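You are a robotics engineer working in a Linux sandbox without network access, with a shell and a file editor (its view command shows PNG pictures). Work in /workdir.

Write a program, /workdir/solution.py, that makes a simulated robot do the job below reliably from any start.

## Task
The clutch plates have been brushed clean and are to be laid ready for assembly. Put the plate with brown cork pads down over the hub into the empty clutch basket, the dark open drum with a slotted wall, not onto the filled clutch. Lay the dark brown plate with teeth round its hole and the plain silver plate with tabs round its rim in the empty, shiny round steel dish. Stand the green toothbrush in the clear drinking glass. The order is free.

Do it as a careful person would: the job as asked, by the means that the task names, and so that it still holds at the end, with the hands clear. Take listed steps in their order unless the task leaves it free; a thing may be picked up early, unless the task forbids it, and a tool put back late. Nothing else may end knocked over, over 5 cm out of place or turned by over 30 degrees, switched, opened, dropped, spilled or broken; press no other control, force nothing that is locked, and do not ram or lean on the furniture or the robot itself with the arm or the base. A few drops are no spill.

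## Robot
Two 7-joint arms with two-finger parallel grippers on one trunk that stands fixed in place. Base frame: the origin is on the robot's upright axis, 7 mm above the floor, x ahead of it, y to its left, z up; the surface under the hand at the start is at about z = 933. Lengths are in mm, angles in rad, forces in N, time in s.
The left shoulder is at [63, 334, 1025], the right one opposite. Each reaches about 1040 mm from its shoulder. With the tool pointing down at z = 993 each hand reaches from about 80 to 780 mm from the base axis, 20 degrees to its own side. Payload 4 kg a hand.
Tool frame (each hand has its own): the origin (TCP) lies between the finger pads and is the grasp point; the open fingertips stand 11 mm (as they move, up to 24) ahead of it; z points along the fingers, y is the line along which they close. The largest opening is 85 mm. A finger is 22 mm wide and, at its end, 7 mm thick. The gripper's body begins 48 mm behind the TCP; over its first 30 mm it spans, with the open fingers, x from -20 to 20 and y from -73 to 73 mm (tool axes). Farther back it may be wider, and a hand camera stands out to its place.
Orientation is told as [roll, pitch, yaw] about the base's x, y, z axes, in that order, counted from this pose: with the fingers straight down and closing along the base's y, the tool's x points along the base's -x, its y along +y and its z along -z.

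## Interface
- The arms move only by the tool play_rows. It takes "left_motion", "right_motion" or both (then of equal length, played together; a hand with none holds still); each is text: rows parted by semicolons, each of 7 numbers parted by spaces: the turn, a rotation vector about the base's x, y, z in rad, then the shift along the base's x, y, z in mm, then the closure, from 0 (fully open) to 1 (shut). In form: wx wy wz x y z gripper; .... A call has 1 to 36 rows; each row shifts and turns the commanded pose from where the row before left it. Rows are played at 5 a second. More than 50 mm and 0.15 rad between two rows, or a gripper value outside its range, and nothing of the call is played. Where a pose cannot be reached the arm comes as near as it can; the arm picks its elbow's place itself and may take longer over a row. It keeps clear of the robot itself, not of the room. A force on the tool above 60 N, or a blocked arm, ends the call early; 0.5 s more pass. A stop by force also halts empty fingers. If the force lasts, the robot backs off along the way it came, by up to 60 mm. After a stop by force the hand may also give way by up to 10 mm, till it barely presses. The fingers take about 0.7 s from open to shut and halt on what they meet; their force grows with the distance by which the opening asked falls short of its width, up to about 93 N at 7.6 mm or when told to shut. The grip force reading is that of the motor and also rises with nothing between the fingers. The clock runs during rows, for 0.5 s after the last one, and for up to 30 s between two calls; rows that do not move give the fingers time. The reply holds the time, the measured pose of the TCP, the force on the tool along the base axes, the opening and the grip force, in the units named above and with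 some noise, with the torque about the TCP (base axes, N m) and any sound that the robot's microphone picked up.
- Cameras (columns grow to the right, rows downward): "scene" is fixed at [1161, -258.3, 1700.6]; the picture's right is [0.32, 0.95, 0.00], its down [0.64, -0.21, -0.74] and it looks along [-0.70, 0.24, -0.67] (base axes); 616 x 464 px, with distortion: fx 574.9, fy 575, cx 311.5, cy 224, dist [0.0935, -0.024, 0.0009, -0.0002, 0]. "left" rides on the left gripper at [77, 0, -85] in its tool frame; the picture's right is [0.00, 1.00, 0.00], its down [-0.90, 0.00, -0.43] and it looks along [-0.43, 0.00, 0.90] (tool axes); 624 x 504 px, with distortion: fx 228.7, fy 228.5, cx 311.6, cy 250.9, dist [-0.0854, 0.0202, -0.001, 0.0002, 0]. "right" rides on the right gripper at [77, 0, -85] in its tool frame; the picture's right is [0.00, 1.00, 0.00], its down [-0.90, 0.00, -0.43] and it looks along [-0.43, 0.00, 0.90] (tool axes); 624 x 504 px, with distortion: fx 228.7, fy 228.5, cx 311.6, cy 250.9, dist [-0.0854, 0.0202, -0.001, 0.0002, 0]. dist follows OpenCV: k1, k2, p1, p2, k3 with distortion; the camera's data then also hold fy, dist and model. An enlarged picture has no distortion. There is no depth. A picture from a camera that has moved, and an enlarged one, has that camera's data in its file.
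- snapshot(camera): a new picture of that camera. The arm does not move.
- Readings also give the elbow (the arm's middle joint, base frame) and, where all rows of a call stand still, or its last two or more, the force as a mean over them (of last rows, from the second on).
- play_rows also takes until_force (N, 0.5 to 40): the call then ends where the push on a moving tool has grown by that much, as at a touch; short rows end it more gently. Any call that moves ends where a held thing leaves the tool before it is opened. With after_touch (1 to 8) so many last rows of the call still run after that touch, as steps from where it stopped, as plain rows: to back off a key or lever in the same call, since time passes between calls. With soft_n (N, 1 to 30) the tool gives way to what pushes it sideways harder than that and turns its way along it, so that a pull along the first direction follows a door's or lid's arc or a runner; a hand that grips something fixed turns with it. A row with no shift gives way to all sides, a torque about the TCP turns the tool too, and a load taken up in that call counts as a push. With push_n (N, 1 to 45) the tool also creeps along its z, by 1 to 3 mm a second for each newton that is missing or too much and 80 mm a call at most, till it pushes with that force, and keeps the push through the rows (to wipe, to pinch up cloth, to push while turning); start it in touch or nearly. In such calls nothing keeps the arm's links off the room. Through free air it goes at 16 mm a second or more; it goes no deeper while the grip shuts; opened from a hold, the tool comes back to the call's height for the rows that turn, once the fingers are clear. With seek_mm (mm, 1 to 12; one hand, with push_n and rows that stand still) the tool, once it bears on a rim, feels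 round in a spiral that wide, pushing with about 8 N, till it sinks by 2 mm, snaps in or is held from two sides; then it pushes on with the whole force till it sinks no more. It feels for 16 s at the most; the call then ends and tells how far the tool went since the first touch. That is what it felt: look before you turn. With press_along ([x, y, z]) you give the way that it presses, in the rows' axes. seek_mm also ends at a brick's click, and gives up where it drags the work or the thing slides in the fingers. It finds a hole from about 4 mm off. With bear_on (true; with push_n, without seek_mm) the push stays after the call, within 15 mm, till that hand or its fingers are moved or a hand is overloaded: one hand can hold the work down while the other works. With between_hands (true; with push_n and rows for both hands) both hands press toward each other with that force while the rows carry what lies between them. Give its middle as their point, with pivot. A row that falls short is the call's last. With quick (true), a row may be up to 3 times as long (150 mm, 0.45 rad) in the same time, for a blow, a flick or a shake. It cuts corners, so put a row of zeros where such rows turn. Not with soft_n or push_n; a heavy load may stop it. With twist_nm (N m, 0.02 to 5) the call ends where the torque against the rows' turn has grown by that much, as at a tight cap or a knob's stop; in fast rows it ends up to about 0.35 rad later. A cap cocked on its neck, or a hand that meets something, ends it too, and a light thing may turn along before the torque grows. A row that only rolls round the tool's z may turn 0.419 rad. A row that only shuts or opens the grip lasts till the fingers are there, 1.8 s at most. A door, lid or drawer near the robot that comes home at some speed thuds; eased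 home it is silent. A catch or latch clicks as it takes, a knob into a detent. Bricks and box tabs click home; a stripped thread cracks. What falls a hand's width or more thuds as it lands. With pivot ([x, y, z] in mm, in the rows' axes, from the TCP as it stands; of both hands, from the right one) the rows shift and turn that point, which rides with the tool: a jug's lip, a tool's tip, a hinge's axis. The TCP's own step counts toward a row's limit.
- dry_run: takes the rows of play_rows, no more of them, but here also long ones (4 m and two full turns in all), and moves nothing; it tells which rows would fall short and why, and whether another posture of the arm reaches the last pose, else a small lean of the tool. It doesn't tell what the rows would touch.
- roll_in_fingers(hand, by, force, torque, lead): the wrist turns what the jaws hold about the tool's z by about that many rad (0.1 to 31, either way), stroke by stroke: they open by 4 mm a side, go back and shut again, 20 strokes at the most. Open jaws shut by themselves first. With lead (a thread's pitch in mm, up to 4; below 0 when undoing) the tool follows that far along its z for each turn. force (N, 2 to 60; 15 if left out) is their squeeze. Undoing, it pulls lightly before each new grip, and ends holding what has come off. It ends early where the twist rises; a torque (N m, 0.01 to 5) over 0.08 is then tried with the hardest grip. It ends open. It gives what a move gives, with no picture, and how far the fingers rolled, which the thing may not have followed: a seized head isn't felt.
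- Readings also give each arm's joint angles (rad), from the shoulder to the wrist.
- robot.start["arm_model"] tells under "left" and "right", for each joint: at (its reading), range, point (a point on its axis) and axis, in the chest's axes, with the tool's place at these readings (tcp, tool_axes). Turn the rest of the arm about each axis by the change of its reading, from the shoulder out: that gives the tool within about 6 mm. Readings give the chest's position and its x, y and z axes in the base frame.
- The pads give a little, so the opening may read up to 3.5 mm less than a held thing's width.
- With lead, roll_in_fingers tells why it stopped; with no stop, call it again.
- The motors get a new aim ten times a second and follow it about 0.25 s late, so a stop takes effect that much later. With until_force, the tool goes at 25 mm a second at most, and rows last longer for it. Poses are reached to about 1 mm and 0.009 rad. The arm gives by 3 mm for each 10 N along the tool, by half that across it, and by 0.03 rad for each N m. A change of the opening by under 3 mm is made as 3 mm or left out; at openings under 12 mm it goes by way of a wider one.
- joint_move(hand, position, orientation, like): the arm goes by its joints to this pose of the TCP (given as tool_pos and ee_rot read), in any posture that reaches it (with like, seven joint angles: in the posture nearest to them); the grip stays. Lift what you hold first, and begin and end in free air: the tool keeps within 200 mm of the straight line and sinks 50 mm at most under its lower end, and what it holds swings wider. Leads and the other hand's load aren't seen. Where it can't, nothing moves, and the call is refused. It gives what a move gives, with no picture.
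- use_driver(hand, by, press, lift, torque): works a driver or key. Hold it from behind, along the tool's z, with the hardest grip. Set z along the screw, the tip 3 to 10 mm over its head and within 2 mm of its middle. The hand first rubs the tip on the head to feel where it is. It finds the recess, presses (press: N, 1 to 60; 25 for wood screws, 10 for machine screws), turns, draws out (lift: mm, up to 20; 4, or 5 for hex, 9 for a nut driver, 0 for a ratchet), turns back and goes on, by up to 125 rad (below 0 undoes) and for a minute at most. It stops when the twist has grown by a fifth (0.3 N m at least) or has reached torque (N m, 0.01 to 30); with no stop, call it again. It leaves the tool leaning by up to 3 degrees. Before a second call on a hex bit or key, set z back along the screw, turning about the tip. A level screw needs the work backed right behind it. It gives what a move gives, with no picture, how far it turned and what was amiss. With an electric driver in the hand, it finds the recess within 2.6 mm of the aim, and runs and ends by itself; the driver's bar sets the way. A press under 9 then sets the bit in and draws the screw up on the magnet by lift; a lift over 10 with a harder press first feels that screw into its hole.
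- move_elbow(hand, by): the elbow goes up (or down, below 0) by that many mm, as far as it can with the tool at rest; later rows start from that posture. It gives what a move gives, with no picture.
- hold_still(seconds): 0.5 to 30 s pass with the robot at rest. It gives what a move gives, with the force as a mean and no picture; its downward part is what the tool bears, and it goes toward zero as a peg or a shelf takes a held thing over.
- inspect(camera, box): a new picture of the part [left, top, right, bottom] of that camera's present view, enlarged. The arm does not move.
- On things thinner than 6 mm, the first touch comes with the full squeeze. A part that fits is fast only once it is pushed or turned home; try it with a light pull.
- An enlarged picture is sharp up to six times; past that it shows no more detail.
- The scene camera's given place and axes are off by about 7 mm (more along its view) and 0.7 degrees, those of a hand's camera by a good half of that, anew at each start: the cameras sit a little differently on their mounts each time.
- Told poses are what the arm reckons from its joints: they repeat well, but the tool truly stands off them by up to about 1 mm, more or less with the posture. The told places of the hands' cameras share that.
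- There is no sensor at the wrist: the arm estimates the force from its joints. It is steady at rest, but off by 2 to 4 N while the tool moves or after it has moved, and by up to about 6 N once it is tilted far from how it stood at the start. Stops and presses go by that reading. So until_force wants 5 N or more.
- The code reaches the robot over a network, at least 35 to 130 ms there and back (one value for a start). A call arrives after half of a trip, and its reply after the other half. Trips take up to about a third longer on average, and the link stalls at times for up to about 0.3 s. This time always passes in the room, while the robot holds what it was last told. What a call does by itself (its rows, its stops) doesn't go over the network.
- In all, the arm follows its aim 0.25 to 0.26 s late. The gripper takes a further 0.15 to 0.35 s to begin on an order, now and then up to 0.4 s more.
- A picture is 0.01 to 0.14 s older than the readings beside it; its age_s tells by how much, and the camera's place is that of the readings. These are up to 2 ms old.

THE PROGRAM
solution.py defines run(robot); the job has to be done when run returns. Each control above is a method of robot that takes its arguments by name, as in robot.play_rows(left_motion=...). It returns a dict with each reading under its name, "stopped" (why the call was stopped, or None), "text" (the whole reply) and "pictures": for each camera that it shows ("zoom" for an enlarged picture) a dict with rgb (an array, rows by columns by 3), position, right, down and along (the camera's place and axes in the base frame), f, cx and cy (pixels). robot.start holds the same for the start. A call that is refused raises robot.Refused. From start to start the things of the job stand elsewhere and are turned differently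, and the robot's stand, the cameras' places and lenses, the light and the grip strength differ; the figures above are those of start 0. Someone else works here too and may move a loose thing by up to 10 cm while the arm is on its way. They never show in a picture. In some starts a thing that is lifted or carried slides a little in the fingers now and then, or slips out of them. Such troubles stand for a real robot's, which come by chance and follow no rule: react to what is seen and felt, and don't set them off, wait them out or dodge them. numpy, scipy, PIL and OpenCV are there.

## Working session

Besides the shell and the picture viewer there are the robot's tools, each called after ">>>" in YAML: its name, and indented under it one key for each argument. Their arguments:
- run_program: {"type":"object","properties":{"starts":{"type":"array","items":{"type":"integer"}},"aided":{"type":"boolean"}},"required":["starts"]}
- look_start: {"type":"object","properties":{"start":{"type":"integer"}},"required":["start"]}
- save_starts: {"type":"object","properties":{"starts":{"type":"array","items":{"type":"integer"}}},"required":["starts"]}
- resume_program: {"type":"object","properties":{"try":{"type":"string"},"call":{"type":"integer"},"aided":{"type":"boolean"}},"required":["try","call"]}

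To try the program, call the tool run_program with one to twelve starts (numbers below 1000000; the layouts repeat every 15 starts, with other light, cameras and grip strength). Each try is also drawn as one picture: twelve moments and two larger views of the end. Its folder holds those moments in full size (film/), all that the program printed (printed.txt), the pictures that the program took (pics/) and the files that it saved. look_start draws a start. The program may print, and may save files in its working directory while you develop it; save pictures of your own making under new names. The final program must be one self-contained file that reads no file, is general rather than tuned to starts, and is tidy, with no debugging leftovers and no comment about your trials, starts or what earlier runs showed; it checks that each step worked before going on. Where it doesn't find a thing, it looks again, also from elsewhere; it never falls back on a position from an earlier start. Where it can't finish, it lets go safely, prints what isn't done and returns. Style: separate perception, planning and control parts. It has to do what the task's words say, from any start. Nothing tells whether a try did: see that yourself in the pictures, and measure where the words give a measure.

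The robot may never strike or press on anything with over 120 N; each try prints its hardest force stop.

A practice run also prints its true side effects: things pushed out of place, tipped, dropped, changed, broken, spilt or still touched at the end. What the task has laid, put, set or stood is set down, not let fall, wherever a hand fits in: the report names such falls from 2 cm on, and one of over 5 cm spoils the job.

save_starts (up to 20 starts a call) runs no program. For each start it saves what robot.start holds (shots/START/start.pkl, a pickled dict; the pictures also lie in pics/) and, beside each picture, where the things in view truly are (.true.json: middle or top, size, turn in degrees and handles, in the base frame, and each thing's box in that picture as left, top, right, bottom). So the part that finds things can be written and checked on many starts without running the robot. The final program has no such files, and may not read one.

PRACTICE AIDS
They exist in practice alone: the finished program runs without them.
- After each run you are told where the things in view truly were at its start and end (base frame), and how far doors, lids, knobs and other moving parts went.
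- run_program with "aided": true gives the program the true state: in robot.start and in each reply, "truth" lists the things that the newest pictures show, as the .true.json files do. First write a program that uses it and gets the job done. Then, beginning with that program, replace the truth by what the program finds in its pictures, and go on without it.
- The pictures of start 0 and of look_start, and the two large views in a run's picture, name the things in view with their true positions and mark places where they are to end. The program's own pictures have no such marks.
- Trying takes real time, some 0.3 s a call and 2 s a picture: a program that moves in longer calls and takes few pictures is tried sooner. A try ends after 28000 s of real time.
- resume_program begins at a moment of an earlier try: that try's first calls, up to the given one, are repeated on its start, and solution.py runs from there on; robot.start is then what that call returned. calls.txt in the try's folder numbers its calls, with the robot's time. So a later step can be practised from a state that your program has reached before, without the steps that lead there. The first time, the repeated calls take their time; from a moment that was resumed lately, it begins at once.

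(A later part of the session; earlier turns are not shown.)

View /workdir/runs/028_start118/film.png

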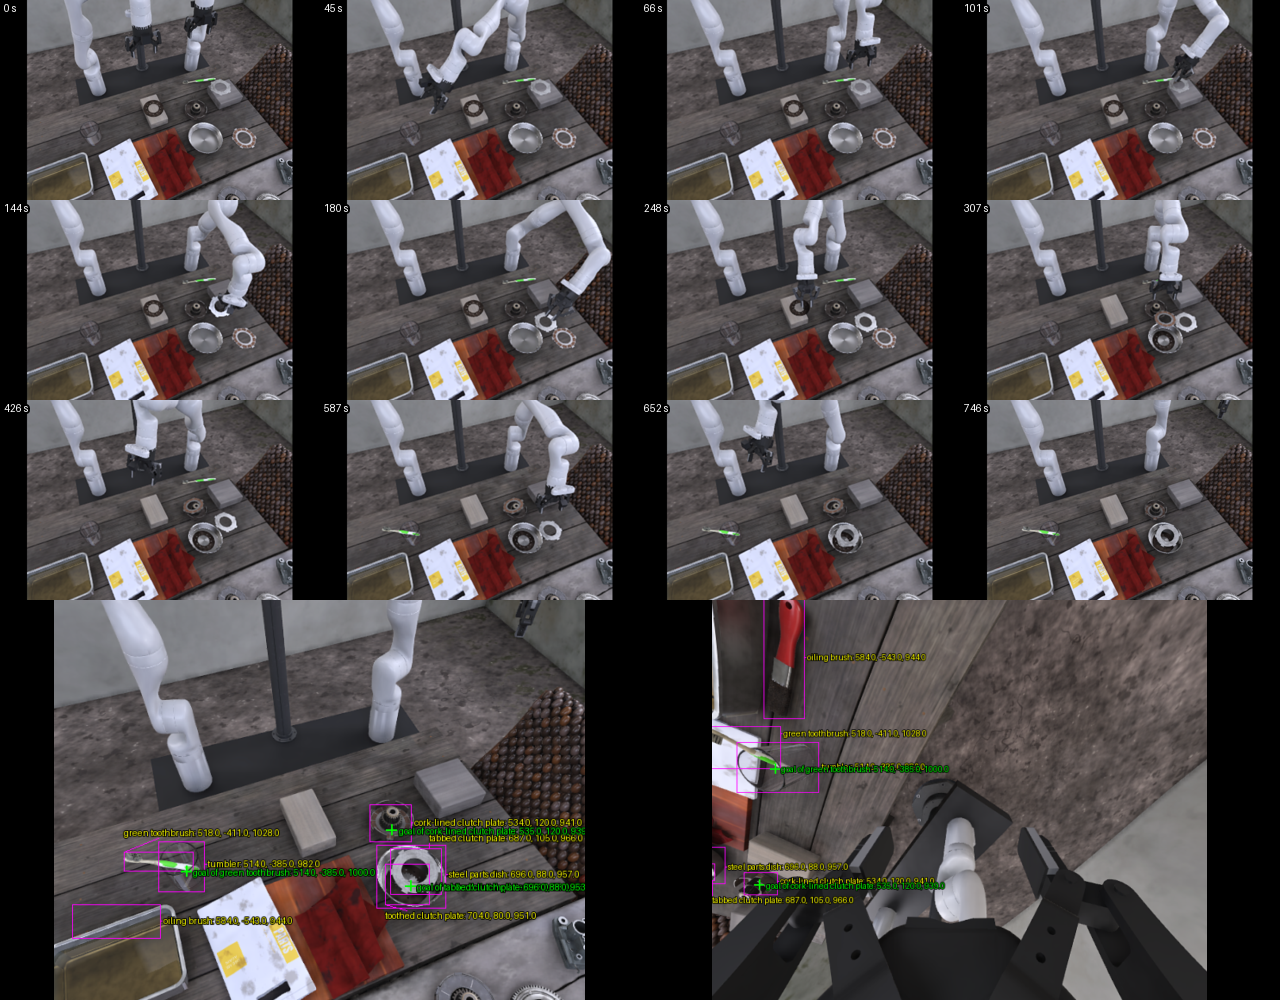

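```bash
cd /workdir && cat src/c_planning.py
```

```text
# ======================================================================================
# Planning
# ======================================================================================

CAMERA_IN_TOOL = np.array([77.0, 0.0, -85.0])
RING = {CORK: (29.1, 50.0), TABBED: (29.1, 50.0), TOOTHED: (24.5, 50.0)}
PINCH_PITCHES = {CORK: (45, 35, 25, 12), TABBED: (45, 55), TOOTHED: (45, 55)}
DEEP_PITCHES = (30, 40, 20, 50)
AZIMUTH_STEP = {CORK: 60, TABBED: 60, TOOTHED: 15}
GRIP_DEPTH = 9.0
BRUSH_OPENING, NUDGE_OPENING = 27.0, 66.0


def prism_distance(across, above):
    outside = np.hypot(np.maximum(across, 0), np.maximum(above, 0))
    return outside + np.minimum(np.maximum(across, above), 0)


def post(radius, top):
    return lambda q: prism_distance(norm(q[:, :2]) - radius, q[:, 2] - top)


def box(half_x, half_y, top):
    return lambda q: prism_distance(np.max(abs(q[:, :2]) - (half_x, half_y), 1), q[:, 2] - top)


def rod(half, height, radius):
    return lambda q: norm(q - np.clip(q, (-half, 0, height), (half, 0, height))) - radius


def wall(foot, rim, top):
    def distance(q):
        radius = np.interp(q[:, 2], (0, top), (foot, rim))
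        return prism_distance(abs(norm(q[:, :2]) - radius) - 2, q[:, 2] - top)
    return distance


SOLIDS = {
    CORK: [post(56, 4)], TABBED: [post(56, 2)], TOOTHED: [post(50, 2)],
    BASKET: [post(55, WALL_TOP), post(26.5, 29.2), post(19, HUB_TOP)],
    DISH: [wall(62, 74, 42), post(64, DISH_FLOOR)], GLASS: [wall(31, 38.5, GLASS_TOP + 1)],
    BRUSH: [rod(BRUSH_HALF, 7, 8)],
}


def load_balls(load):
    """A held thing as balls in the tool frame."""
    if load.kind == BRUSH:
        centres = np.linspace((6 - BRUSH_HALF, 0, BRUSH_AXIS), (BRUSH_HALF, 0, BRUSH_AXIS), 32)
        radius = 6.0
    else:
        rings = [arc(radius, 0, spacing=5) for radius in np.arange(47.5, RING[load.kind][0], -5)]
        if load.kind != TOOTHED:
            rings.append(repeated(6, arc(53, 0, -10, 10, spacing=5)))
        centres, radius = np.vstack(rings)[:, :3] + UP * 2.5, 2.5
    return np.c_[load.pose.world(centres * load.scale), np.full(len(centres), radius)]


class Bench:
    """What is known of the table top and the things on it.

    A thing that is absent has been lifted, or was not seen where it is listed.
    """

    def __init__(self, level):
        self.level = level
        self.things, self.absent = {}, set()
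        self.blocks = []

    def put(self, thing):
        self.things[thing.kind] = thing
        self.absent.discard(thing.kind)

    def add_block(self, pose, size):
        self.blocks = [block for block in self.blocks if norm(block[0].p - pose.p) > 130]
        self.blocks.append((pose, size))

    def set_level(self, level):
        self.level = level
        for kind, thing in self.things.items():
            if kind not in PLATES and not self.at_goal(kind):
                self.things[kind] = thing.at(thing.pose.raised(level - thing.p[2]))

    def at_goal(self, kind, within=45.0):
        """Whether a thing was last known to be over or in its goal."""
        thing, goal = self.things.get(kind), self.things.get(GOALS.get(kind))
        return bool(thing and goal) and norm((thing.p - goal.p)[:2]) < within

    def is_laid(self, plate):
        """Whether a plate lies right down in its goal."""
        within, height = (6, 9) if plate.kind == CORK else (22, DISH_FLOOR + 14)
        return self.at_goal(plate.kind, within) and plate.p[2] < self.level + height

    def is_on_block(self, thing):
        """Whether a thing is a plate that lies flat and raised, but not on one of the goals."""
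        return (thing.kind in PLATES and thing.p[2] > self.level + 28 and thing.pose.tilt < 5 * DEG
                and all(norm((thing.p - other.p)[:2]) > 70 for other in self.things.values()
                        if other.kind in GOALS.values()))

    def edge_ahead(self, plate, direction):
        """The way from a plate's middle to that edge of its block which lies in this direction.

        None if there is no such edge, or if the plate would have to go along the brink of another.
        """
        for pose, size in self.blocks:
            place, along = pose.local(plate.p), direction @ pose.R
            axis = np.argmax(abs(along[:2]))
            if box(*size)(place[None])[0] < 5 and abs(along[axis]) > 0.96:
                sign = np.sign(along[axis])
                way = max(size[axis] - sign * place[axis], 1.0)
                end = place + along * max(way - 12, 0)
                if size[1 - axis] - max(abs(place[1 - axis]), abs(end[1 - axis])) > min(way, 22):
                    return pose.R[:, axis] * sign * way
        return None

    def beyond_things(self, place):
        """How far a place lies outside the span of the things, where the table is sure to be."""
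        corners = [thing.p for thing in self.things.values()]
        for pose, size in self.blocks:
            corners += [pose.world(np.multiply(size, (*signs, 0)))
                        for signs in itertools.product((-1, 1), repeat=2)]
        hull = cv2.convexHull(np.float32(corners)[:, :2].copy())
        return max(0.0, -cv2.pointPolygonTest(hull, place[:2].tolist(), True))

    def leads_away(self, place, direction):
        """Whether a direction leads away from all the things, to where the table may end."""
        middle = np.mean([thing.p for thing in self.things.values()], 0)
        return unit((place - middle)[:2]) @ unit(direction[:2]) > 0.75

    def clearance(self, tool, balls, skip=(), above=-np.inf):
        """The least distance from balls that ride on the tool to the table and the things.

        The table and the blocks are left out if their tops are not above the given height.
        """
        centres, radii = tool.world(balls[:, :3]), balls[:, 3]
        least = np.min(centres[:, 2] - radii) - self.level if self.level > above else np.inf
        for pose, size in self.blocks:
            if pose.p[2] + size[2] > above:
                least = min(least, np.min(box(*size)(pose.local(centres)) - radii))
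        for thing in self.things.values():
            if thing.kind not in skip and thing.kind not in self.absent:
                q = thing.pose.local(centres) / thing.scale
                for solid in SOLIDS[thing.kind]:
                    least = min(least, np.min(solid(q) * thing.scale - radii))
        return least


class Reach:
    """One arm's reach, with the elbow taken to be up."""

    NEAR, FAR = 300.0, 722.0

    def __init__(self, start, side):
        model = start["arm_model"][side]
        joints = np.array(model["point"])
        self.shoulder = np.append(joints[0, :2], joints[1, 2]) + start["chest position"]
        self.upper = norm(joints[3] - joints[1])
        self.fore = norm(joints[5] - joints[3])
        self.hand = norm(model["tcp"] - joints[5])

    def wrist(self, tool):
        return tool.p - self.hand * tool.R[:, 2] - self.shoulder

    def posture(self, tool):
        """The wrist's bend, its twist, and the part of the twist that its last joint makes."""
        span = norm(self.wrist(tool))
        cosine = (span ** 2 + self.fore ** 2 - self.upper ** 2) / (2 * span * self.fore)
        forearm = axes(UP, self.wrist(tool)) @ turn([0, -np.arccos(np.clip(cosine, -1, 1)), 0])
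        hand = forearm.T @ tool.R
        bend = swing(UP, hand[:, 2])
        return norm(bend), turn_vector(turn(-bend) @ hand)[2], -bearing(hand[2])

    def strain(self, *tools):
        """How awkward these poses are: near 0 when easy, infinite when out of reach."""
        worst = 0.0
        for tool in tools:
            wrist, (bend, *twists) = self.wrist(tool), self.posture(tool)
            span, twist = norm(wrist), np.abs(twists).max()
            if not (self.NEAR < span < self.FAR and bend < 1.95 and twist < 2.95
                    and wrist[0] > 60 and norm(wrist[:2]) > 140):
                return np.inf
            worst = max(worst, ((span - 520) / 200) ** 4 + (twist / 2.6) ** 4
                        + (bend - 1.0) ** 4 + (bearing(wrist) / 1.4) ** 4
                        + (190 / norm(wrist[:2])) ** 6)
        return worst

    def swivel(self, tool, elbow):
        """By what angle the elbow has swung aside from its highest place."""
        return abs(bearing((elbow - self.shoulder) @ axes(UP, self.wrist(tool))))

    def stages(self, start, poses):
        """A path cut into parts, in each of which the hand and the arm turn by a radian or so."""
        turns = np.cumsum([a.angle_to(b) + abs(bearing(self.wrist(b)) - bearing(self.wrist(a)))
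                           for a, b in itertools.pairwise([start, *poses])])
        cuts = np.searchsorted(turns, np.linspace(0, turns[-1], 2 + int(turns[-1] / 1.4))[:-1])
        return [poses[first:last] for first, last in itertools.pairwise([*cuts, len(poses)])]

    def within(self, tool):
        """The pose, shifted level as far as is needed to bring the wrist into reach."""
        wrist = self.wrist(tool)
        span = np.clip(norm(wrist), self.NEAR - 10, self.FAR + 4)
        level = np.sqrt(max(span ** 2 - wrist[2] ** 2, 1.0))
        return tool.moved((level - norm(wrist[:2])) * heading(bearing(wrist)))

    def line(self, a, b, step, angle):
        """Poses from a to b in small steps, twisting the way that the wrist can."""
        lean = swing(a.R[:, 2], b.R[:, 2])
        spin = turn_vector((turn(lean) @ a.R).T @ b.R)[2]
        twist = self.posture(b)[1] - self.posture(a)[1]
        spin = twist + wrap(spin - twist)
        count = int(np.ceil(max(1, norm(b.p - a.p) / step, np.hypot(norm(lean), spin) / angle)))
        return [self.within(Pose(a.p + (b.p - a.p) * t, turn(lean * t) @ a.R @ turn(UP * spin * t)))
                for t in np.arange(1, count) / count] + [b]


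def headroom(bench, tool, balls):
    """By how much a pose has to be raised to be well clear of the table and the things."""
    lift = 0.0
    while (room := bench.clearance(tool.raised(lift), balls)) < 17:
        lift += max(17 - room, 3)
    return lift


def plan_detour(bench, reach, a, b, load):
    """A way point that keeps a load low, level and over bare table for much of its way."""
    shadow = np.array([[0, 0, 0, 60.0]])

    def risk(place):
        room = bench.clearance(Pose(place), shadow, [GOALS[load.kind]], bench.level)
        return np.clip(-room / 8, 0, 5) + bench.beyond_things(place) / 12

    def cost(via):
        corners = [np.append((tool @ load.pose).p[:2], bench.level) for tool in (a, via, b)]
        bend = max(reach.posture(tool)[0] for tool in reach.line(via.raised(60), b, 60, 0.4))
        return 30 * reach.strain(via, via.raised(60)) + 3000 * max(bend - 1.88, 0) + sum(
            norm(end - start) * (1 + tilt + np.mean([*map(risk, np.linspace(start, end, 12))]))
            for (start, end), tilt in zip(itertools.pairwise(corners), (0, (b @ load.pose).tilt)))

    line = reach.line(a, b, 20, 0.12)
    aside, low = heading(bearing(b.p - a.p) + np.pi / 2), min(a.p[2], b.p[2])
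    offsets, vias = sorted(range(-160, 161, 20), key=abs), []
    for share, offset in itertools.product((0.5, 0.35, 0.65, 0.2, 0.05), offsets):
        tool = line[int(share * len(line))]
        tool = tool.turned(swing((tool @ load.pose).R[:, 2], UP), tool.p)
        vias.append(tool.moved(aside * offset).raised(low - tool.p[2]))
    return min(vias, key=cost)


def plan_route(bench, reach, a, b, balls, load):
    """Way points from a to b that rise only where the things call for it."""
    corners = [a, b]
    if load and norm((b.p - a.p)[:2]) > 120:
        corners.insert(1, plan_detour(bench, reach, a, b, load))
    line = [a] + [tool for ends in itertools.pairwise(corners)
                  for tool in reach.line(*ends, 12 if load else 20, 0.065)]
    needs = np.array([headroom(bench, tool, balls) for tool in line])
    way = []
    for index in [*range(0, len(line) - 1, 2), len(line) - 1]:
        slope = 12 * np.maximum(abs(np.arange(len(line)) - index) - 2, 0)
        way.append(reach.within(line[index].raised(np.max(needs - slope))))
    return [tool for tool in way if min(tool.apart(a), tool.apart(b)) > 1] + [b]


def upright_pose(bench, reach, azimuth):
    """A pose high up in this direction from the shoulder, with the upper arm about upright."""
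    place = reach.shoulder + 310 * heading(azimuth)
    return Pose([*place[:2], bench.level + 280], axes(heading(azimuth), -UP))


def view_pose(point, azimuth, pitch, distance, aim, beside):
    """A tool pose whose camera sees the point, by aim toward the fingers and by beside off them."""
    ahead = heading(azimuth)
    R = axes(ahead, ahead * np.sin(pitch) - UP * np.cos(pitch))
    ray = R @ unit([-np.sin(aim), np.tan(beside), np.cos(aim)])
    return Pose(point - distance * ray - R @ CAMERA_IN_TOOL, R)


def plan_view(bench, reach, point, balls, aside=0, pitch=15, distance=200, aim=14, beside=0):
    """An easy view of a point that comes near to the one asked for (in degrees), or None."""
    outward = bearing(point - reach.shoulder)
    changes = itertools.product((0, -25, 25, -50, 50, -80, 80), (0, -12, 12, -24, 24, 36),
                                (0, 30, 60, 100))
    best, least = None, np.inf
    for cost, d_aside, d_pitch, further in sorted((np.abs(c) @ (1, 2, 0.6), *c) for c in changes):
        if cost >= least:
            break
        tool = view_pose(point, outward + (aside + d_aside) * DEG, (pitch + d_pitch) * DEG,
                         distance + further, aim * DEG, beside * DEG)
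        cost += 15 * reach.strain(tool)
        if cost < least and bench.clearance(tool, balls) > 25:
            best, least = tool, cost
    return best


@dataclass
class Grip:
    """How a thing is taken.

    hold is the tool's pose in the thing's frame, with the fingertips level with its underside;
    they are meant to sink by depth below that. edge is the way to the edge of the thing's block,
    if it has to be drawn out over it first.
    """

    hold: Pose
    opening: float
    squeeze: float
    cost: float
    depth: float = 0.0
    edge: np.ndarray = None

    def on(self, thing, height=0.0):
        return thing.pose @ self.hold.raised(height)


def pinch_pose(corner, ahead, pitch, width):
    """The tool pitched toward ahead, camera on that side, its pads' lowest edge at corner."""
    R = axes(ahead, ahead * np.sin(pitch) - UP * np.cos(pitch))
    return Pose(corner - R @ [-11 * np.sign(pitch), 0, fingertip(width)], R)


def ring_grips(plate, pitches, depth, cost):
    """Grips across the ring between two tabs, with one finger in the hole and one outside."""
    for rank, pitch in enumerate(np.multiply(pitches, DEG)):
        behind = depth * np.tan(pitch)
        chord = min(behind + depth / np.tan(pitch), 22 / np.cos(pitch))
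        inner, outer = np.multiply(RING[plate.kind], plate.scale)
        width = outer - np.sqrt(inner ** 2 - chord ** 2 / 4)
        for azimuth, side in itertools.product(range(30, 390, AZIMUTH_STEP[plate.kind]), (-90, 90)):
            ahead = heading((azimuth + side) * DEG)
            corner = heading(azimuth * DEG) * (outer - width / 2) + ahead * (behind - chord / 2)
            yield Grip(pinch_pose(corner, ahead, pitch, width), width + (6 if depth else 9),
                       width - 6.5, cost + 0.5 * rank, depth), plate.pose.R @ heading(azimuth * DEG)


def plate_grips(bench, plate):
    """Deep grips where the fingertips can get below the plate, and pinches where they can't.

    Flat fingertips ride up over so thin an edge; the corners of a pitched tool bite on it.
    """
    for grip, outward in ring_grips(plate, DEEP_PITCHES, GRIP_DEPTH, 0.0):
        if plate.pose.tilt < 5 * DEG:
            grip.edge = bench.edge_ahead(plate, outward)
            if grip.edge is not None:
                grip.cost += norm(grip.edge) / 20 + 5 * bench.leads_away(plate.p, grip.edge)
                yield grip
        elif bench.clearance(grip.on(plate, -GRIP_DEPTH), hand_balls(grip.opening)[0],
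                             [plate.kind]) > 0:
            yield grip
    for grip, _ in ring_grips(plate, PINCH_PITCHES[plate.kind], 0.0, 10.0):
        yield grip


def brush_grips():
    """Pinches across the handle or else the neck or the head, with the camera toward the head."""
    places = ((4, 13), (-6, 13), (18, 10), (30, 7.5), (44, 6.5), (76, 12))
    for (along, width), play, pitch, roll, skew in itertools.product(
            places, (14, 8), (-25, -12, 0, 12), (0, -9, 9), (0, -10, 10)):
        middle = np.array([along, 0.0, 0.0])
        hold = pinch_pose(middle, heading(skew * DEG), pitch * DEG, width)
        hold = hold.turned([roll * DEG, 0, 0], middle + UP * BRUSH_AXIS).raised(abs(roll) * 0.3)
        cost = (abs(along - 4) / 16 + (14 - play) / 5 + abs(pitch + 25) / 40
                + abs(roll) / 3 + abs(skew) / 6)
        yield Grip(hold, width + play + abs(skew) / 3, width - 6.5, cost)


def lowest_clear(bench, tool, balls, skip):
    """The tool pose lowered until the balls come within 4 mm of something."""
    for step in (16, 4, 1):
        while bench.clearance(tool.raised(-step), balls, skip) > 4:
            tool = tool.raised(-step)
    return tool


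def basket_releases(bench, load):
    """Tool poses that hold the plate over the hub with its tabs above the slots."""
    basket = bench.things[BASKET]
    held = load.pose.inverse()
    for k in range(6):
        plate = basket.pose @ Pose(UP * (HUB_TOP * basket.scale - 6), turn(UP * k * np.pi / 3))
        yield plate @ held


def dish_releases(bench, load):
    """Tool poses that hold the plate as low in the dish as the hand fits, far edge down."""
    dish = bench.things[DISH]
    others = [kind for kind in bench.things if kind != DISH]
    held = load.pose.inverse()
    ahead = heading(bearing(held.R[:, 2]))
    inward = -heading(bearing(held.world([-11, 0, fingertip(22)])))
    balls = np.vstack([*hand_balls(34), load_balls(load)])
    tries = []
    for lean, unpitch, shift in itertools.product((0, 4, 8), (0, 4, 8), (0, 3, 6)):
        tilt = (np.cross(UP, inward) * lean + np.cross(UP, ahead) * unpitch) * DEG
        plate = Pose(dish.p + unit(2 * inward + ahead) * shift + UP * 70, turn(tilt))
        tries.append((lowest_clear(bench, plate @ held, balls, others), lean + unpitch + shift))
    best, _ = min(tries, key=lambda entry: (entry[0] @ load.pose).p[2] + entry[1] / 2)
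    return [best.turned(UP * angle, dish.p) for angle in np.arange(0, 360, 10) * DEG]


def glass_releases(bench, load):
    """Tool poses that stand the handle on the glass's floor, leaning toward the far rim."""
    glass = bench.things[GLASS]
    held = load.pose.inverse()
    end = np.array([6 - BRUSH_HALF, 0, BRUSH_AXIS]) * load.scale
    others = [kind for kind in bench.things if kind != GLASS]
    hand = np.vstack(hand_balls(BRUSH_OPENING - 4))
    for lean in np.arange(30, 8, -2) * DEG:
        R = turn([0, lean - np.pi / 2, 0])
        foot = glass.p + np.array([-18, 0, GLASS_FLOOR + 6]) * glass.scale
        tool = Pose(foot - R @ end, R) @ held
        if bench.clearance(tool, hand, others) > 4:
            break
    return [tool.turned(UP * angle, glass.p) for angle in np.arange(0, 360, 10) * DEG]


def way_in(bench, load, release):
    """Poses by which the load comes down to its release."""
    if load.kind == BRUSH:
        lean = heading(bearing((release @ load.pose).R[:, 0]))
        return [release.moved(UP * 98 * bench.things[GLASS].scale + lean * 14)]
    if load.kind == CORK:
        return [release.raised(18)]
    return [release.moved(UP * 46 - heading(bearing(release.R[:, 0])) * 20), release.raised(36)]


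RELEASES = {BASKET: basket_releases, DISH: dish_releases, GLASS: glass_releases}


def crowding(clearance, least):
    return np.inf if clearance < least else 2.0 * np.exp((least - clearance) / 6)


def plan_release(bench, reach, load, near=None):
    """The easiest tool pose at which to let the load go, and its cost."""
    goal = GOALS[load.kind]
    skip = [goal] + [kind for kind in GOALS if GOALS[kind] == goal]
    hand = np.vstack(hand_balls(34))
    best, least = None, np.inf
    for tool in RELEASES[goal](bench, load):
        cost = reach.strain(tool, *way_in(bench, load, tool))
        if near is not None:
            cost += 20 * tool.angle_to(near)
        if cost < least:
            cost += crowding(bench.clearance(tool, hand, skip), 6.0)
        if cost < least:
            best, least = tool, cost
    return best, least


def plan_nudge(bench, reach, plate):
    """How to press on a plate that hangs on the basket, and a turn that takes it past the slots."""
    opening = NUDGE_OPENING * plate.scale
    hand = np.vstack(hand_balls(opening))
    period = OUTLINES[CORK].period
    sweep = np.copysign(1.1 * period, wrap(bench.things[BASKET].pose.yaw - plate.pose.yaw, period))
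    top = plate.p + UP * (3 + fingertip(opening) + 40 * np.sin(plate.pose.tilt))

    def cost(tool):
        tools = [tool.turned(UP * angle, top) for angle in np.linspace(0, sweep, 5)]
        room = min(bench.clearance(other, hand, [CORK, BASKET]) for other in tools)
        slope = abs(tool.R[:, 1] @ plate.pose.R[:, 2])
        return reach.strain(*tools, tool.raised(55)) + crowding(room, 3.0) - 10 * slope

    presses = [Pose(top, axes(heading(yaw), -UP)) for yaw in np.arange(0, 360, 15) * DEG]
    return min(presses, key=cost), sweep


def plan_grip(bench, reach, thing, avoid=()):
    """The easiest grip from which the thing can also be put in its place, and its cost."""
    options = []
    for grip in brush_grips() if thing.kind == BRUSH else plate_grips(bench, thing):
        tools = [grip.on(thing), grip.on(thing, -grip.depth)]
        if grip.edge is not None:
            tools[1] = tools[1].moved(grip.edge - 8 * unit(grip.edge))
        cost = grip.cost + reach.strain(*tools, grip.on(thing, 60), tools[1].raised(60))
        if cost < np.inf:
            fingers, rest = hand_balls(grip.opening)
            room = min(min(bench.clearance(tool, fingers, [thing.kind], thing.p[2] + 10),
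                           bench.clearance(tool, rest, [thing.kind])) for tool in tools)
            cost += crowding(room, 3.0)
            cost += sum(1.5 for tool in avoid if tool.angle_to(tools[0]) < 0.15)
            options.append((cost, grip))
    best, least, known = None, np.inf, {}
    for cost, grip in sorted(options, key=lambda option: option[0]):
        if cost >= least:
            break
        load = thing.at(grip.hold.inverse())
        key = tuple(np.round(np.r_[load.p, 20 * load.pose.R[:, 0 if thing.kind == BRUSH else 2]]))
        if key not in known:
            known[key] = plan_release(bench, reach, load)[1]
        if cost + known[key] < least:
            best, least = grip, cost + known[key]
    return best, least
```

```bash
cd /workdir && cat src/d_arm.py; cut -c1-200 runs/028_start118/calls.txt | sed -n 70,200p
```

```text
# ======================================================================================
# Control
# ======================================================================================

TOOL_DOWN = np.diag([-1.0, 1.0, -1.0])
WIDE_OPEN = 85.0


class Setback(Exception):
    """A step did not work. The task may be taken up again."""


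class Impasse(Setback):
    """A setback that is likely to come again as long as nothing changes."""


class OutOfReach(Setback):
    """The arm fell short of a pose."""


class Arm:
    """Moves one arm, and keeps its measured pose, its commanded pose and what it holds."""

    def __init__(self, robot, side):
        self.robot, self.side = robot, side
        self.reach = Reach(robot.start, side)
        self.outward = np.sign(self.reach.shoulder[1])
        self.read(robot.start)
        self.aim, self.opening = self.pose, min(self.gap, WIDE_OPEN)
        self.load = None

    def read(self, reply):
        rotation = Rotation.from_euler("xyz", reply[self.side + "_ee_rot"]).as_matrix()
        self.pose = Pose(reply[self.side + "_tool_pos"], rotation @ TOOL_DOWN)
        self.gap = reply[self.side + "_finger_gap"]
        self.joints = np.array(reply[self.side + "_joint angles"])
        self.elbow = np.array(reply[self.side + "_elbow"])

    def holds(self):
        return self.gap > self.opening + 2.5

    def balls(self):
        parts = hand_balls(self.opening)
        return np.vstack(parts + (load_balls(self.load),) if self.load else parts)

    def play(self, poses, **options):
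        """Go through closely spaced poses. Tells whether a touch ended the move."""
        for first in range(0, len(poses), 36):
            rows, last = [], self.aim
            for pose in poses[first:first + 36]:
                row = [*turn_vector(pose.R @ last.R.T), *(pose.p - last.p),
                       1 - self.opening / WIDE_OPEN]
                rows.append(" ".join(f"{value:.5f}" for value in row))
                last = pose
            reply = self.robot.play_rows(**{self.side + "_motion": ";".join(rows)}, **options)
            self.read(reply)
            stop, short = reply["stopped"], any("out of reach" in key for key in reply)
            self.aim = self.pose if stop or short or "push_n" in options else last
            if short:
                raise OutOfReach("the arm fell short of a pose")
            if stop and "as much as was asked" not in stop:
                raise Setback(stop.split(";")[0])
            if stop:
                return True
        return False

    def path(self, goals, step=None):
        """Closely spaced poses along straight lines; with a load they are closer."""
        step = step or (28.0 if self.load else 44.0)
        poses = [self.aim]
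        for goal in goals:
            for finer in (1, 1.5, 2.5, 5):
                line = self.reach.line(poses[-1], goal, step / finer, 0.135 / finer)
                if norm(np.diff([pose.p for pose in poses[-1:] + line], axis=0)).max() < 47:
                    break
            poses += line
        return poses[1:]

    def move(self, *goals, step=None, **options):
        return self.play(self.path(goals, step), **options)

    def travel(self, bench, goal):
        """Go over the things to a pose, and unwind the joints if they get near their ends."""
        if self.load or abs(self.joints[[2, 4]]).max() < 1.9:
            with suppress(OutOfReach):
                return self.go_in_stages(bench, goal)
        self.unwind(bench)
        return self.go_in_stages(bench, goal)

    def go_in_stages(self, bench, goal):
        """Turning drags the elbow aside and down, so it is lifted again on the way."""
        route = plan_route(bench, self.reach, self.aim, goal, self.balls(), self.load)
        for poses in self.reach.stages(self.aim, self.path(route)):
            self.play(poses)
            if self.reach.swivel(self.pose, self.elbow) > 28 * DEG:
                with suppress(self.robot.Refused):
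                    self.read(self.robot.move_elbow(hand=self.side, by=400))
                    self.aim = self.pose

    def unwind(self, bench):
        """Go up to where the joints can swing into their middle posture, and let them."""
        azimuth = np.clip(bearing(self.aim.p - self.reach.shoulder), -1, 1)
        upright = upright_pose(bench, self.reach, azimuth)
        with suppress(OutOfReach):
            self.go_in_stages(bench, upright)
        self.read(self.robot.joint_move(
            hand=self.side, position=(upright.p + 130 * heading(azimuth)).tolist(),
            orientation=Rotation.from_matrix(upright.R @ TOOL_DOWN).as_euler("xyz").tolist(),
            like=[float(-self.outward * azimuth), 0.35, 0, 0.9, 0, 1.9, 0]))
        self.aim = self.pose

    def settle(self, goal):
        """Go to a pose close by, aiming off by as much as the arm hangs back."""
        for _ in range(3):
            if norm(goal.p - self.pose.p) < 0.35 and self.pose.angle_to(goal) < 0.005:
                break
            aim = Pose(self.aim.p + goal.p - self.pose.p, goal.R @ self.pose.R.T @ self.aim.R)
            self.move(aim, step=5)

    def feel(self, goal, step=1.5, force=6.0):
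        """Creep toward a pose. Tells whether the tool touched something on the way.

        The force reading drifts, so a stop counts only if another go gets no further.
        """
        for go in range(8):
            before = self.pose
            if not self.move(goal, step=step, until_force=force):
                return False
            if go and norm(goal.p - before.p) - norm(goal.p - self.pose.p) < 0.5:
                break
        return True

    def set_fingers(self, opening, pose=None):
        self.opening = opening
        self.play([pose or self.aim] * 3)


70 92.8 s play_rows
71 93.6 s play_rows
72 94.3 s play_rows
73 95.8 s play_rows
74 97.1 s play_rows
75 98.7 s play_rows
76 98.7 s inspect
77 99.8 s play_rows
78 100.5 s play_rows
79 101.3 s play_rows
80 103.8 s play_rows
81 104.8 s play_rows
82 106.7 s play_rows
83 108.6 s play_rows
84 108.7 s inspect
85 111.5 s play_rows
86 112.9 s play_rows
87 114.5 s play_rows
88 116.4 s play_rows
89 116.5 s inspect
90 118.2 s play_rows
91 118.2 s inspect
92 119.7 s play_rows
93 119.8 s inspect
94 123.7 s inspect
95 123.9 s inspect
96 125.8 s play_rows
97 127.9 s move_elbow
98 127.9 s inspect
99 130.2 s play_rows
100 130.2 s inspect
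101 132.5 s play_rows
102 132.5 s inspect
103 135.2 s play_rows
104 135.2 s inspect
105 136.3 s play_rows
106 137.2 s play_rows
107 138.0 s play_rows
108 140.7 s play_rows
109 141.9 s play_rows
110 143.8 s play_rows
111 143.9 s inspect
112 146.2 s play_rows
113 147.8 s play_rows
114 149.4 s play_rows
115 150.9 s play_rows
116 152.6 s play_rows
117 152.6 s inspect
118 153.6 s play_rows
119 153.7 s inspect
120 155.3 s play_rows
121 155.4 s inspect
122 159.0 s inspect
123 159.3 s inspect
124 159.5 s inspect
125 161.4 s play_rows
126 161.5 s inspect
127 163.6 s play_rows
128 165.1 s play_rows
129 165.2 s inspect
130 167.8 s play_rows
131 167.9 s inspect
132 169.1 s play_rows
133 169.8 s play_rows
134 170.7 s play_rows
135 172.7 s play_rows
136 174.1 s play_rows
137 175.8 s play_rows
138 177.1 s play_rows
139 177.2 s inspect
140 178.5 s play_rows
141 179.9 s play_rows
142 181.8 s play_rows
143 183.2 s play_rows
144 183.3 s inspect
145 185.5 s play_rows
146 185.6 s inspect
147 187.4 s play_rows
148 188.9 s play_rows
149 189.0 s inspect
150 190.6 s play_rows
151 190.6 s inspect
152 192.5 s play_rows
153 194.6 s play_rows
154 194.7 s inspect
155 196.7 s play_rows
156 196.8 s inspect
157 197.7 s play_rows
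158 197.8 s inspect
159 200.8 s play_rows
160 200.9 s inspect
161 203.5 s play_rows
162 203.6 s inspect
163 204.6 s play_rows
164 205.3 s play_rows
165 206.1 s play_rows
166 208.5 s play_rows
167 210.0 s play_rows
168 211.5 s play_rows
169 211.6 s inspect
170 212.6 s play_rows
171 213.4 s play_rows
172 214.3 s play_rows
173 215.9 s play_rows
174 217.3 s play_rows
175 218.8 s play_rows
176 218.9 s inspect
177 219.9 s play_rows
178 220.6 s play_rows
179 221.4 s play_rows
180 223.2 s play_rows
181 224.6 s play_rows
182 226.1 s play_rows
183 226.2 s inspect
184 227.2 s play_rows
185 228.0 s play_rows
186 228.7 s play_rows
187 230.4 s play_rows
188 231.7 s play_rows
189 234.0 s play_rows
190 234.1 s inspect
191 235.1 s play_rows
192 235.8 s play_rows
193 236.6 s play_rows
194 238.0 s play_rows
195 239.4 s play_rows
196 240.8 s play_rows
197 240.9 s inspect
198 241.9 s play_rows
199 242.6 s play_rows
200 244.2 s play_rows
```

```bash
cd /workdir && ls runs/028_start118/pics/*.png | xargs -n1 basename | tr '\n' ' '; echo; cat dev/show.py; cut -c1-200 runs/028_start118/calls.txt | awk '{printf "%s:%s:%s ", $1,$2,substr($4,1,4)}' | tr ' ' '\n' | sed -n 380,600p | tr '\n' ' '
```

```text
000_left.png 000_right.png 000_scene.png 011_zoom.png 012_zoom.png 014_zoom.png 015_zoom.png 017_zoom.png 018_zoom.png 019_zoom.png 020_zoom.png 023_zoom.png 025_zoom.png 028_zoom.png 029_zoom.png 030_zoom.png 032_zoom.png 033_zoom.png 036_zoom.png 040_zoom.png 042_zoom.png 046_zoom.png 048_zoom.png 051_zoom.png 054_zoom.png 057_zoom.png 059_zoom.png 061_zoom.png 064_zoom.png 066_zoom.png 068_zoom.png 072_zoom.png 074_zoom.png 083_zoom.png 091_zoom.png 101_zoom.png 107_zoom.png 109_zoom.png 112_zoom.png 113_zoom.png 114_zoom.png 118_zoom.png 120_zoom.png 122_zoom.png 125_zoom.png 133_zoom.png 140_zoom.png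 142_zoom.png 144_zoom.png 145_zoom.png 146_zoom.png 147_zoom.png 150_zoom.png 153_zoom.png 155_zoom.png 164_zoom.png 170_zoom.png 172_zoom.png 175_zoom.png 178_zoom.png 181_zoom.png 183_zoom.png 185_zoom.png 188_zoom.png 190_zoom.png 198_zoom.png 205_zoom.png 213_zoom.png 220_zoom.png 228_zoom.png 234_zoom.png 242_zoom.png 250_zoom.png 252_zoom.png 253_zoom.png 256_zoom.png 260_zoom.png 263_zoom.png 265_zoom.png 267_zoom.png 269_zoom.png 271_zoom.png 280_zoom.png 287_zoom.png 289_zoom.png 290_zoom.png 291_zoom.png 293_zoom.png 295_zoom.png 297_zoom.png 300_zoom.png 307_zoom.png 309_zoom.png 310_zoom.png 317_zoom.png 319_zoom.png 325_zoom.png 327_zoom.png 334_zoom.png 341_zoom.png 343_zoom.png 345_zoom.png 348_zoom.png 355_zoom.png 357_zoom.png 358_zoom.png 368_zoom.png 370_zoom.png 372_zoom.png 373_zoom.png 375_zoom.png 376_zoom.png 378_zoom.png 380_zoom.png 381_zoom.png 383_zoom.png 385_zoom.png 386_zoom.png 388_zoom.png 391_zoom.png 394_zoom.png 396_zoom.png 397_zoom.png 399_zoom.png 400_zoom.png 403_zoom.png 404_zoom.png 406_zoom.png 408_zoom.png 412_zoom.png 414_zoom.png 415_zoom.png 417_zoom.png 418_zoom.png 420_zoom.png 421_zoom.png 423_zoom.png 425_zoom.png 426_zoom.png 428_zoom.png 430_zoom.png 431_zoom.png 433_zoom.png 436_zoom.png 439_zoom.png 441_zoom.png 442_zoom.png 444_zoom.png 445_zoom.png 448_zoom.png 449_zoom.png 451_zoom.png 453_zoom.png 455_zoom.png 456_zoom.png 460_zoom.png 463_zoom.png 465_zoom.png 476_zoom.png 479_zoom.png 483_zoom.png 484_zoom.png 487_zoom.png 490_zoom.png 493_zoom.png 495_zoom.png 499_zoom.png 501_zoom.png 509_zoom.png 514_zoom.png 516_zoom.png 518_zoom.png 519_zoom.png 522_zoom.png 524_zoom.png 526_zoom.png 534_zoom.png 539_zoom.png 541_zoom.png 544_zoom.png 546_zoom.png 548_zoom.png 550_zoom.png 551_zoom.png 554_zoom.png 555_zoom.png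 557_zoom.png 558_zoom.png 560_zoom.png 562_zoom.png 563_zoom.png 565_zoom.png 567_zoom.png 568_zoom.png 570_zoom.png 572_zoom.png 575_zoom.png 577_zoom.png 578_zoom.png 580_zoom.png 581_zoom.png 585_zoom.png 586_zoom.png 588_zoom.png 590_zoom.png 593_zoom.png 595_zoom.png 596_zoom.png 598_zoom.png 599_zoom.png 601_zoom.png 602_zoom.png 604_zoom.png 606_zoom.png 607_zoom.png 609_zoom.png 611_zoom.png 613_zoom.png 614_zoom.png 618_zoom.png 622_zoom.png 623_zoom.png 632_zoom.png 633_zoom.png 642_zoom.png 
exec(open('/workdir/dev/data.py').read())
# usage: show.py cols run:n run:n ...
ims=[]
for a in sys.argv[2:]:
    run,ns=a.split(':');L=entries('runs/'+run)
    for n in ns.split(','):
        e=[e for e in L if e['n']==int(n)][0];v=view_of(e,Pose(*e['corr']))
        ms=[Match(v,Thing(c[1],Pose(*c[7]),c[4]),OUTLINES[c[1]].slack) for c in e['calls'] if c[7]]
        ims.append(draw(v,ms,run+' '+n+' '+e['label'][:20]))
c=int(sys.argv[1]);ims=[cv2.resize(i,(500,403)) for i in ims]
while len(ims)%c: ims.append(ims[0]*0)
cv2.imwrite('dev/a.png',np.vstack([np.hstack(ims[i:i+c]) for i in range(0,len(ims),c)]))
380:462.5:insp 381:464.4:play 382:464.5:insp 383:465.0:insp 384:467.1:play 385:467.1:insp 386:469.2:play 387:469.2:insp 388:469.6:insp 389:472.3:play 390:472.4:insp 391:475.1:play 392:475.2:insp 393:478.3:play 394:480.2:play 395:480.3:insp 396:483.8:play 397:483.8:insp 398:484.4:insp 399:486.3:play 400:486.3:insp 401:486.7:insp 402:488.8:play 403:491.4:play 404:491.5:insp 405:491.9:insp 406:494.0:play 407:494.0:insp 408:496.4:play 409:496.4:insp 410:498.4:play 411:498.5:insp 412:498.6:insp 413:501.2:play 414:503.7:play 415:503.8:insp 416:508.8:play 417:510.7:play 418:510.8:insp 419:513.2:play 420:513.2:insp 421:514.2:play 422:515.0:play 423:515.8:play 424:519.0:play 425:520.2:play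 426:521.4:play 427:522.7:play 428:527.9:play 429:531.4:play 430:531.5:insp 431:532.2:play 432:537.0:play 433:537.1:insp 434:538.6:play 435:540.2:play 436:541.9:play 437:541.9:insp 438:542.1:insp 439:543.3:play 440:544.9:move 441:545.0:insp 442:546.3:play 443:548.0:play 444:548.1:insp 445:550.1:play 446:552.1:play 447:552.1:insp 448:554.4:play 449:554.4:insp 450:557.5:play 451:559.4:play 452:559.5:insp 453:562.1:play 454:562.2:insp 455:563.2:play 456:564.0:play 457:564.8:play 458:566.9:play 459:568.4:play 460:570.0:play 461:571.3:play 462:571.4:insp 463:574.0:play 464:575.3:play 465:576.9:play 466:578.5:play 467:578.6:insp 468:579.9:play 469:579.9:insp 470:581.6:play 471:581.7:insp 472:584.7:insp 473:586.9:play 474:586.9:insp 475:589.4:play 476:589.4:insp 477:592.1:play 478:592.1:insp 479:593.2:play 480:593.9:play 481:594.7:play 482:596.9:play 483:598.4:play 484:600.2:play 485:601.5:play 486:601.6:insp 487:604.2:play 488:605.9:play 489:607.2:play 490:609.0:play 491:609.1:insp 492:610.1:play 493:610.2:insp 494:612.1:play 495:612.9:play 496:612.9:insp 497:613.9:play 498:614.0:insp 499:615.7:play 500:615.8:insp 501:617.3:play 502:617.3:insp 503:617.9:insp 504:618.9:play 505:618.9:insp 506:619.5:insp 507:621.3:play 508:621.4:insp 509:621.9:insp 510:623.9:play 511:623.9:insp 512:625.8:play 513:625.9:insp 514:626.4:insp 515:628.4:play 516:628.5:insp 517:630.6:play 518:630.6:insp 519:631.0:insp 520:633.3:play 521:633.4:insp 522:635.4:play 523:635.5:insp 524:637.9:play 525:640.6:play 526:640.7:insp 527:644.2:play 528:644.3:insp 529:644.9:insp 530:646.9:play 531:647.0:insp 532:647.4:insp 533:650.1:play 534:652.0:play 535:652.1:insp 536:652.5:insp 537:655.4:play 538:655.4:insp 539:657.6:play 540:657.7:insp 541:661.0:play 542:663.1:play 543:663.1:insp 544:664.8:play 545:664.8:insp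 546:665.4:insp 547:666.3:play 548:666.3:insp 549:666.9:insp 550:668.5:play 551:668.6:insp 552:669.0:insp 553:671.1:play 554:671.1:insp 555:673.1:play 556:673.1:insp 557:673.7:insp 558:676.5:play 559:676.6:insp 560:677.7:play 561:677.8:insp 562:679.2:play 563:679.3:insp 564:683.2:insp 565:686.3:play 566:688.1:move 567:688.1:insp 568:690.7:play 569:697.0:join 570:699.2:play 571:699.2:insp 572:699.5:insp 573:701.0:play 574:703.5:play 575:706.8:play 576:708.2:play 577:716.0:play 578:717.5:play 579:719.3:play 580:721.0:play 581:721.1:insp 582:721.4:insp 583:722.7:play 584:725.4:play 585:727.8:play 586:729.2:play 587:736.5:play 588:738.1:play 589:740.8:play 590:740.8:insp 591:742.7:play 592:744.2:play 593:745.9:play 
```

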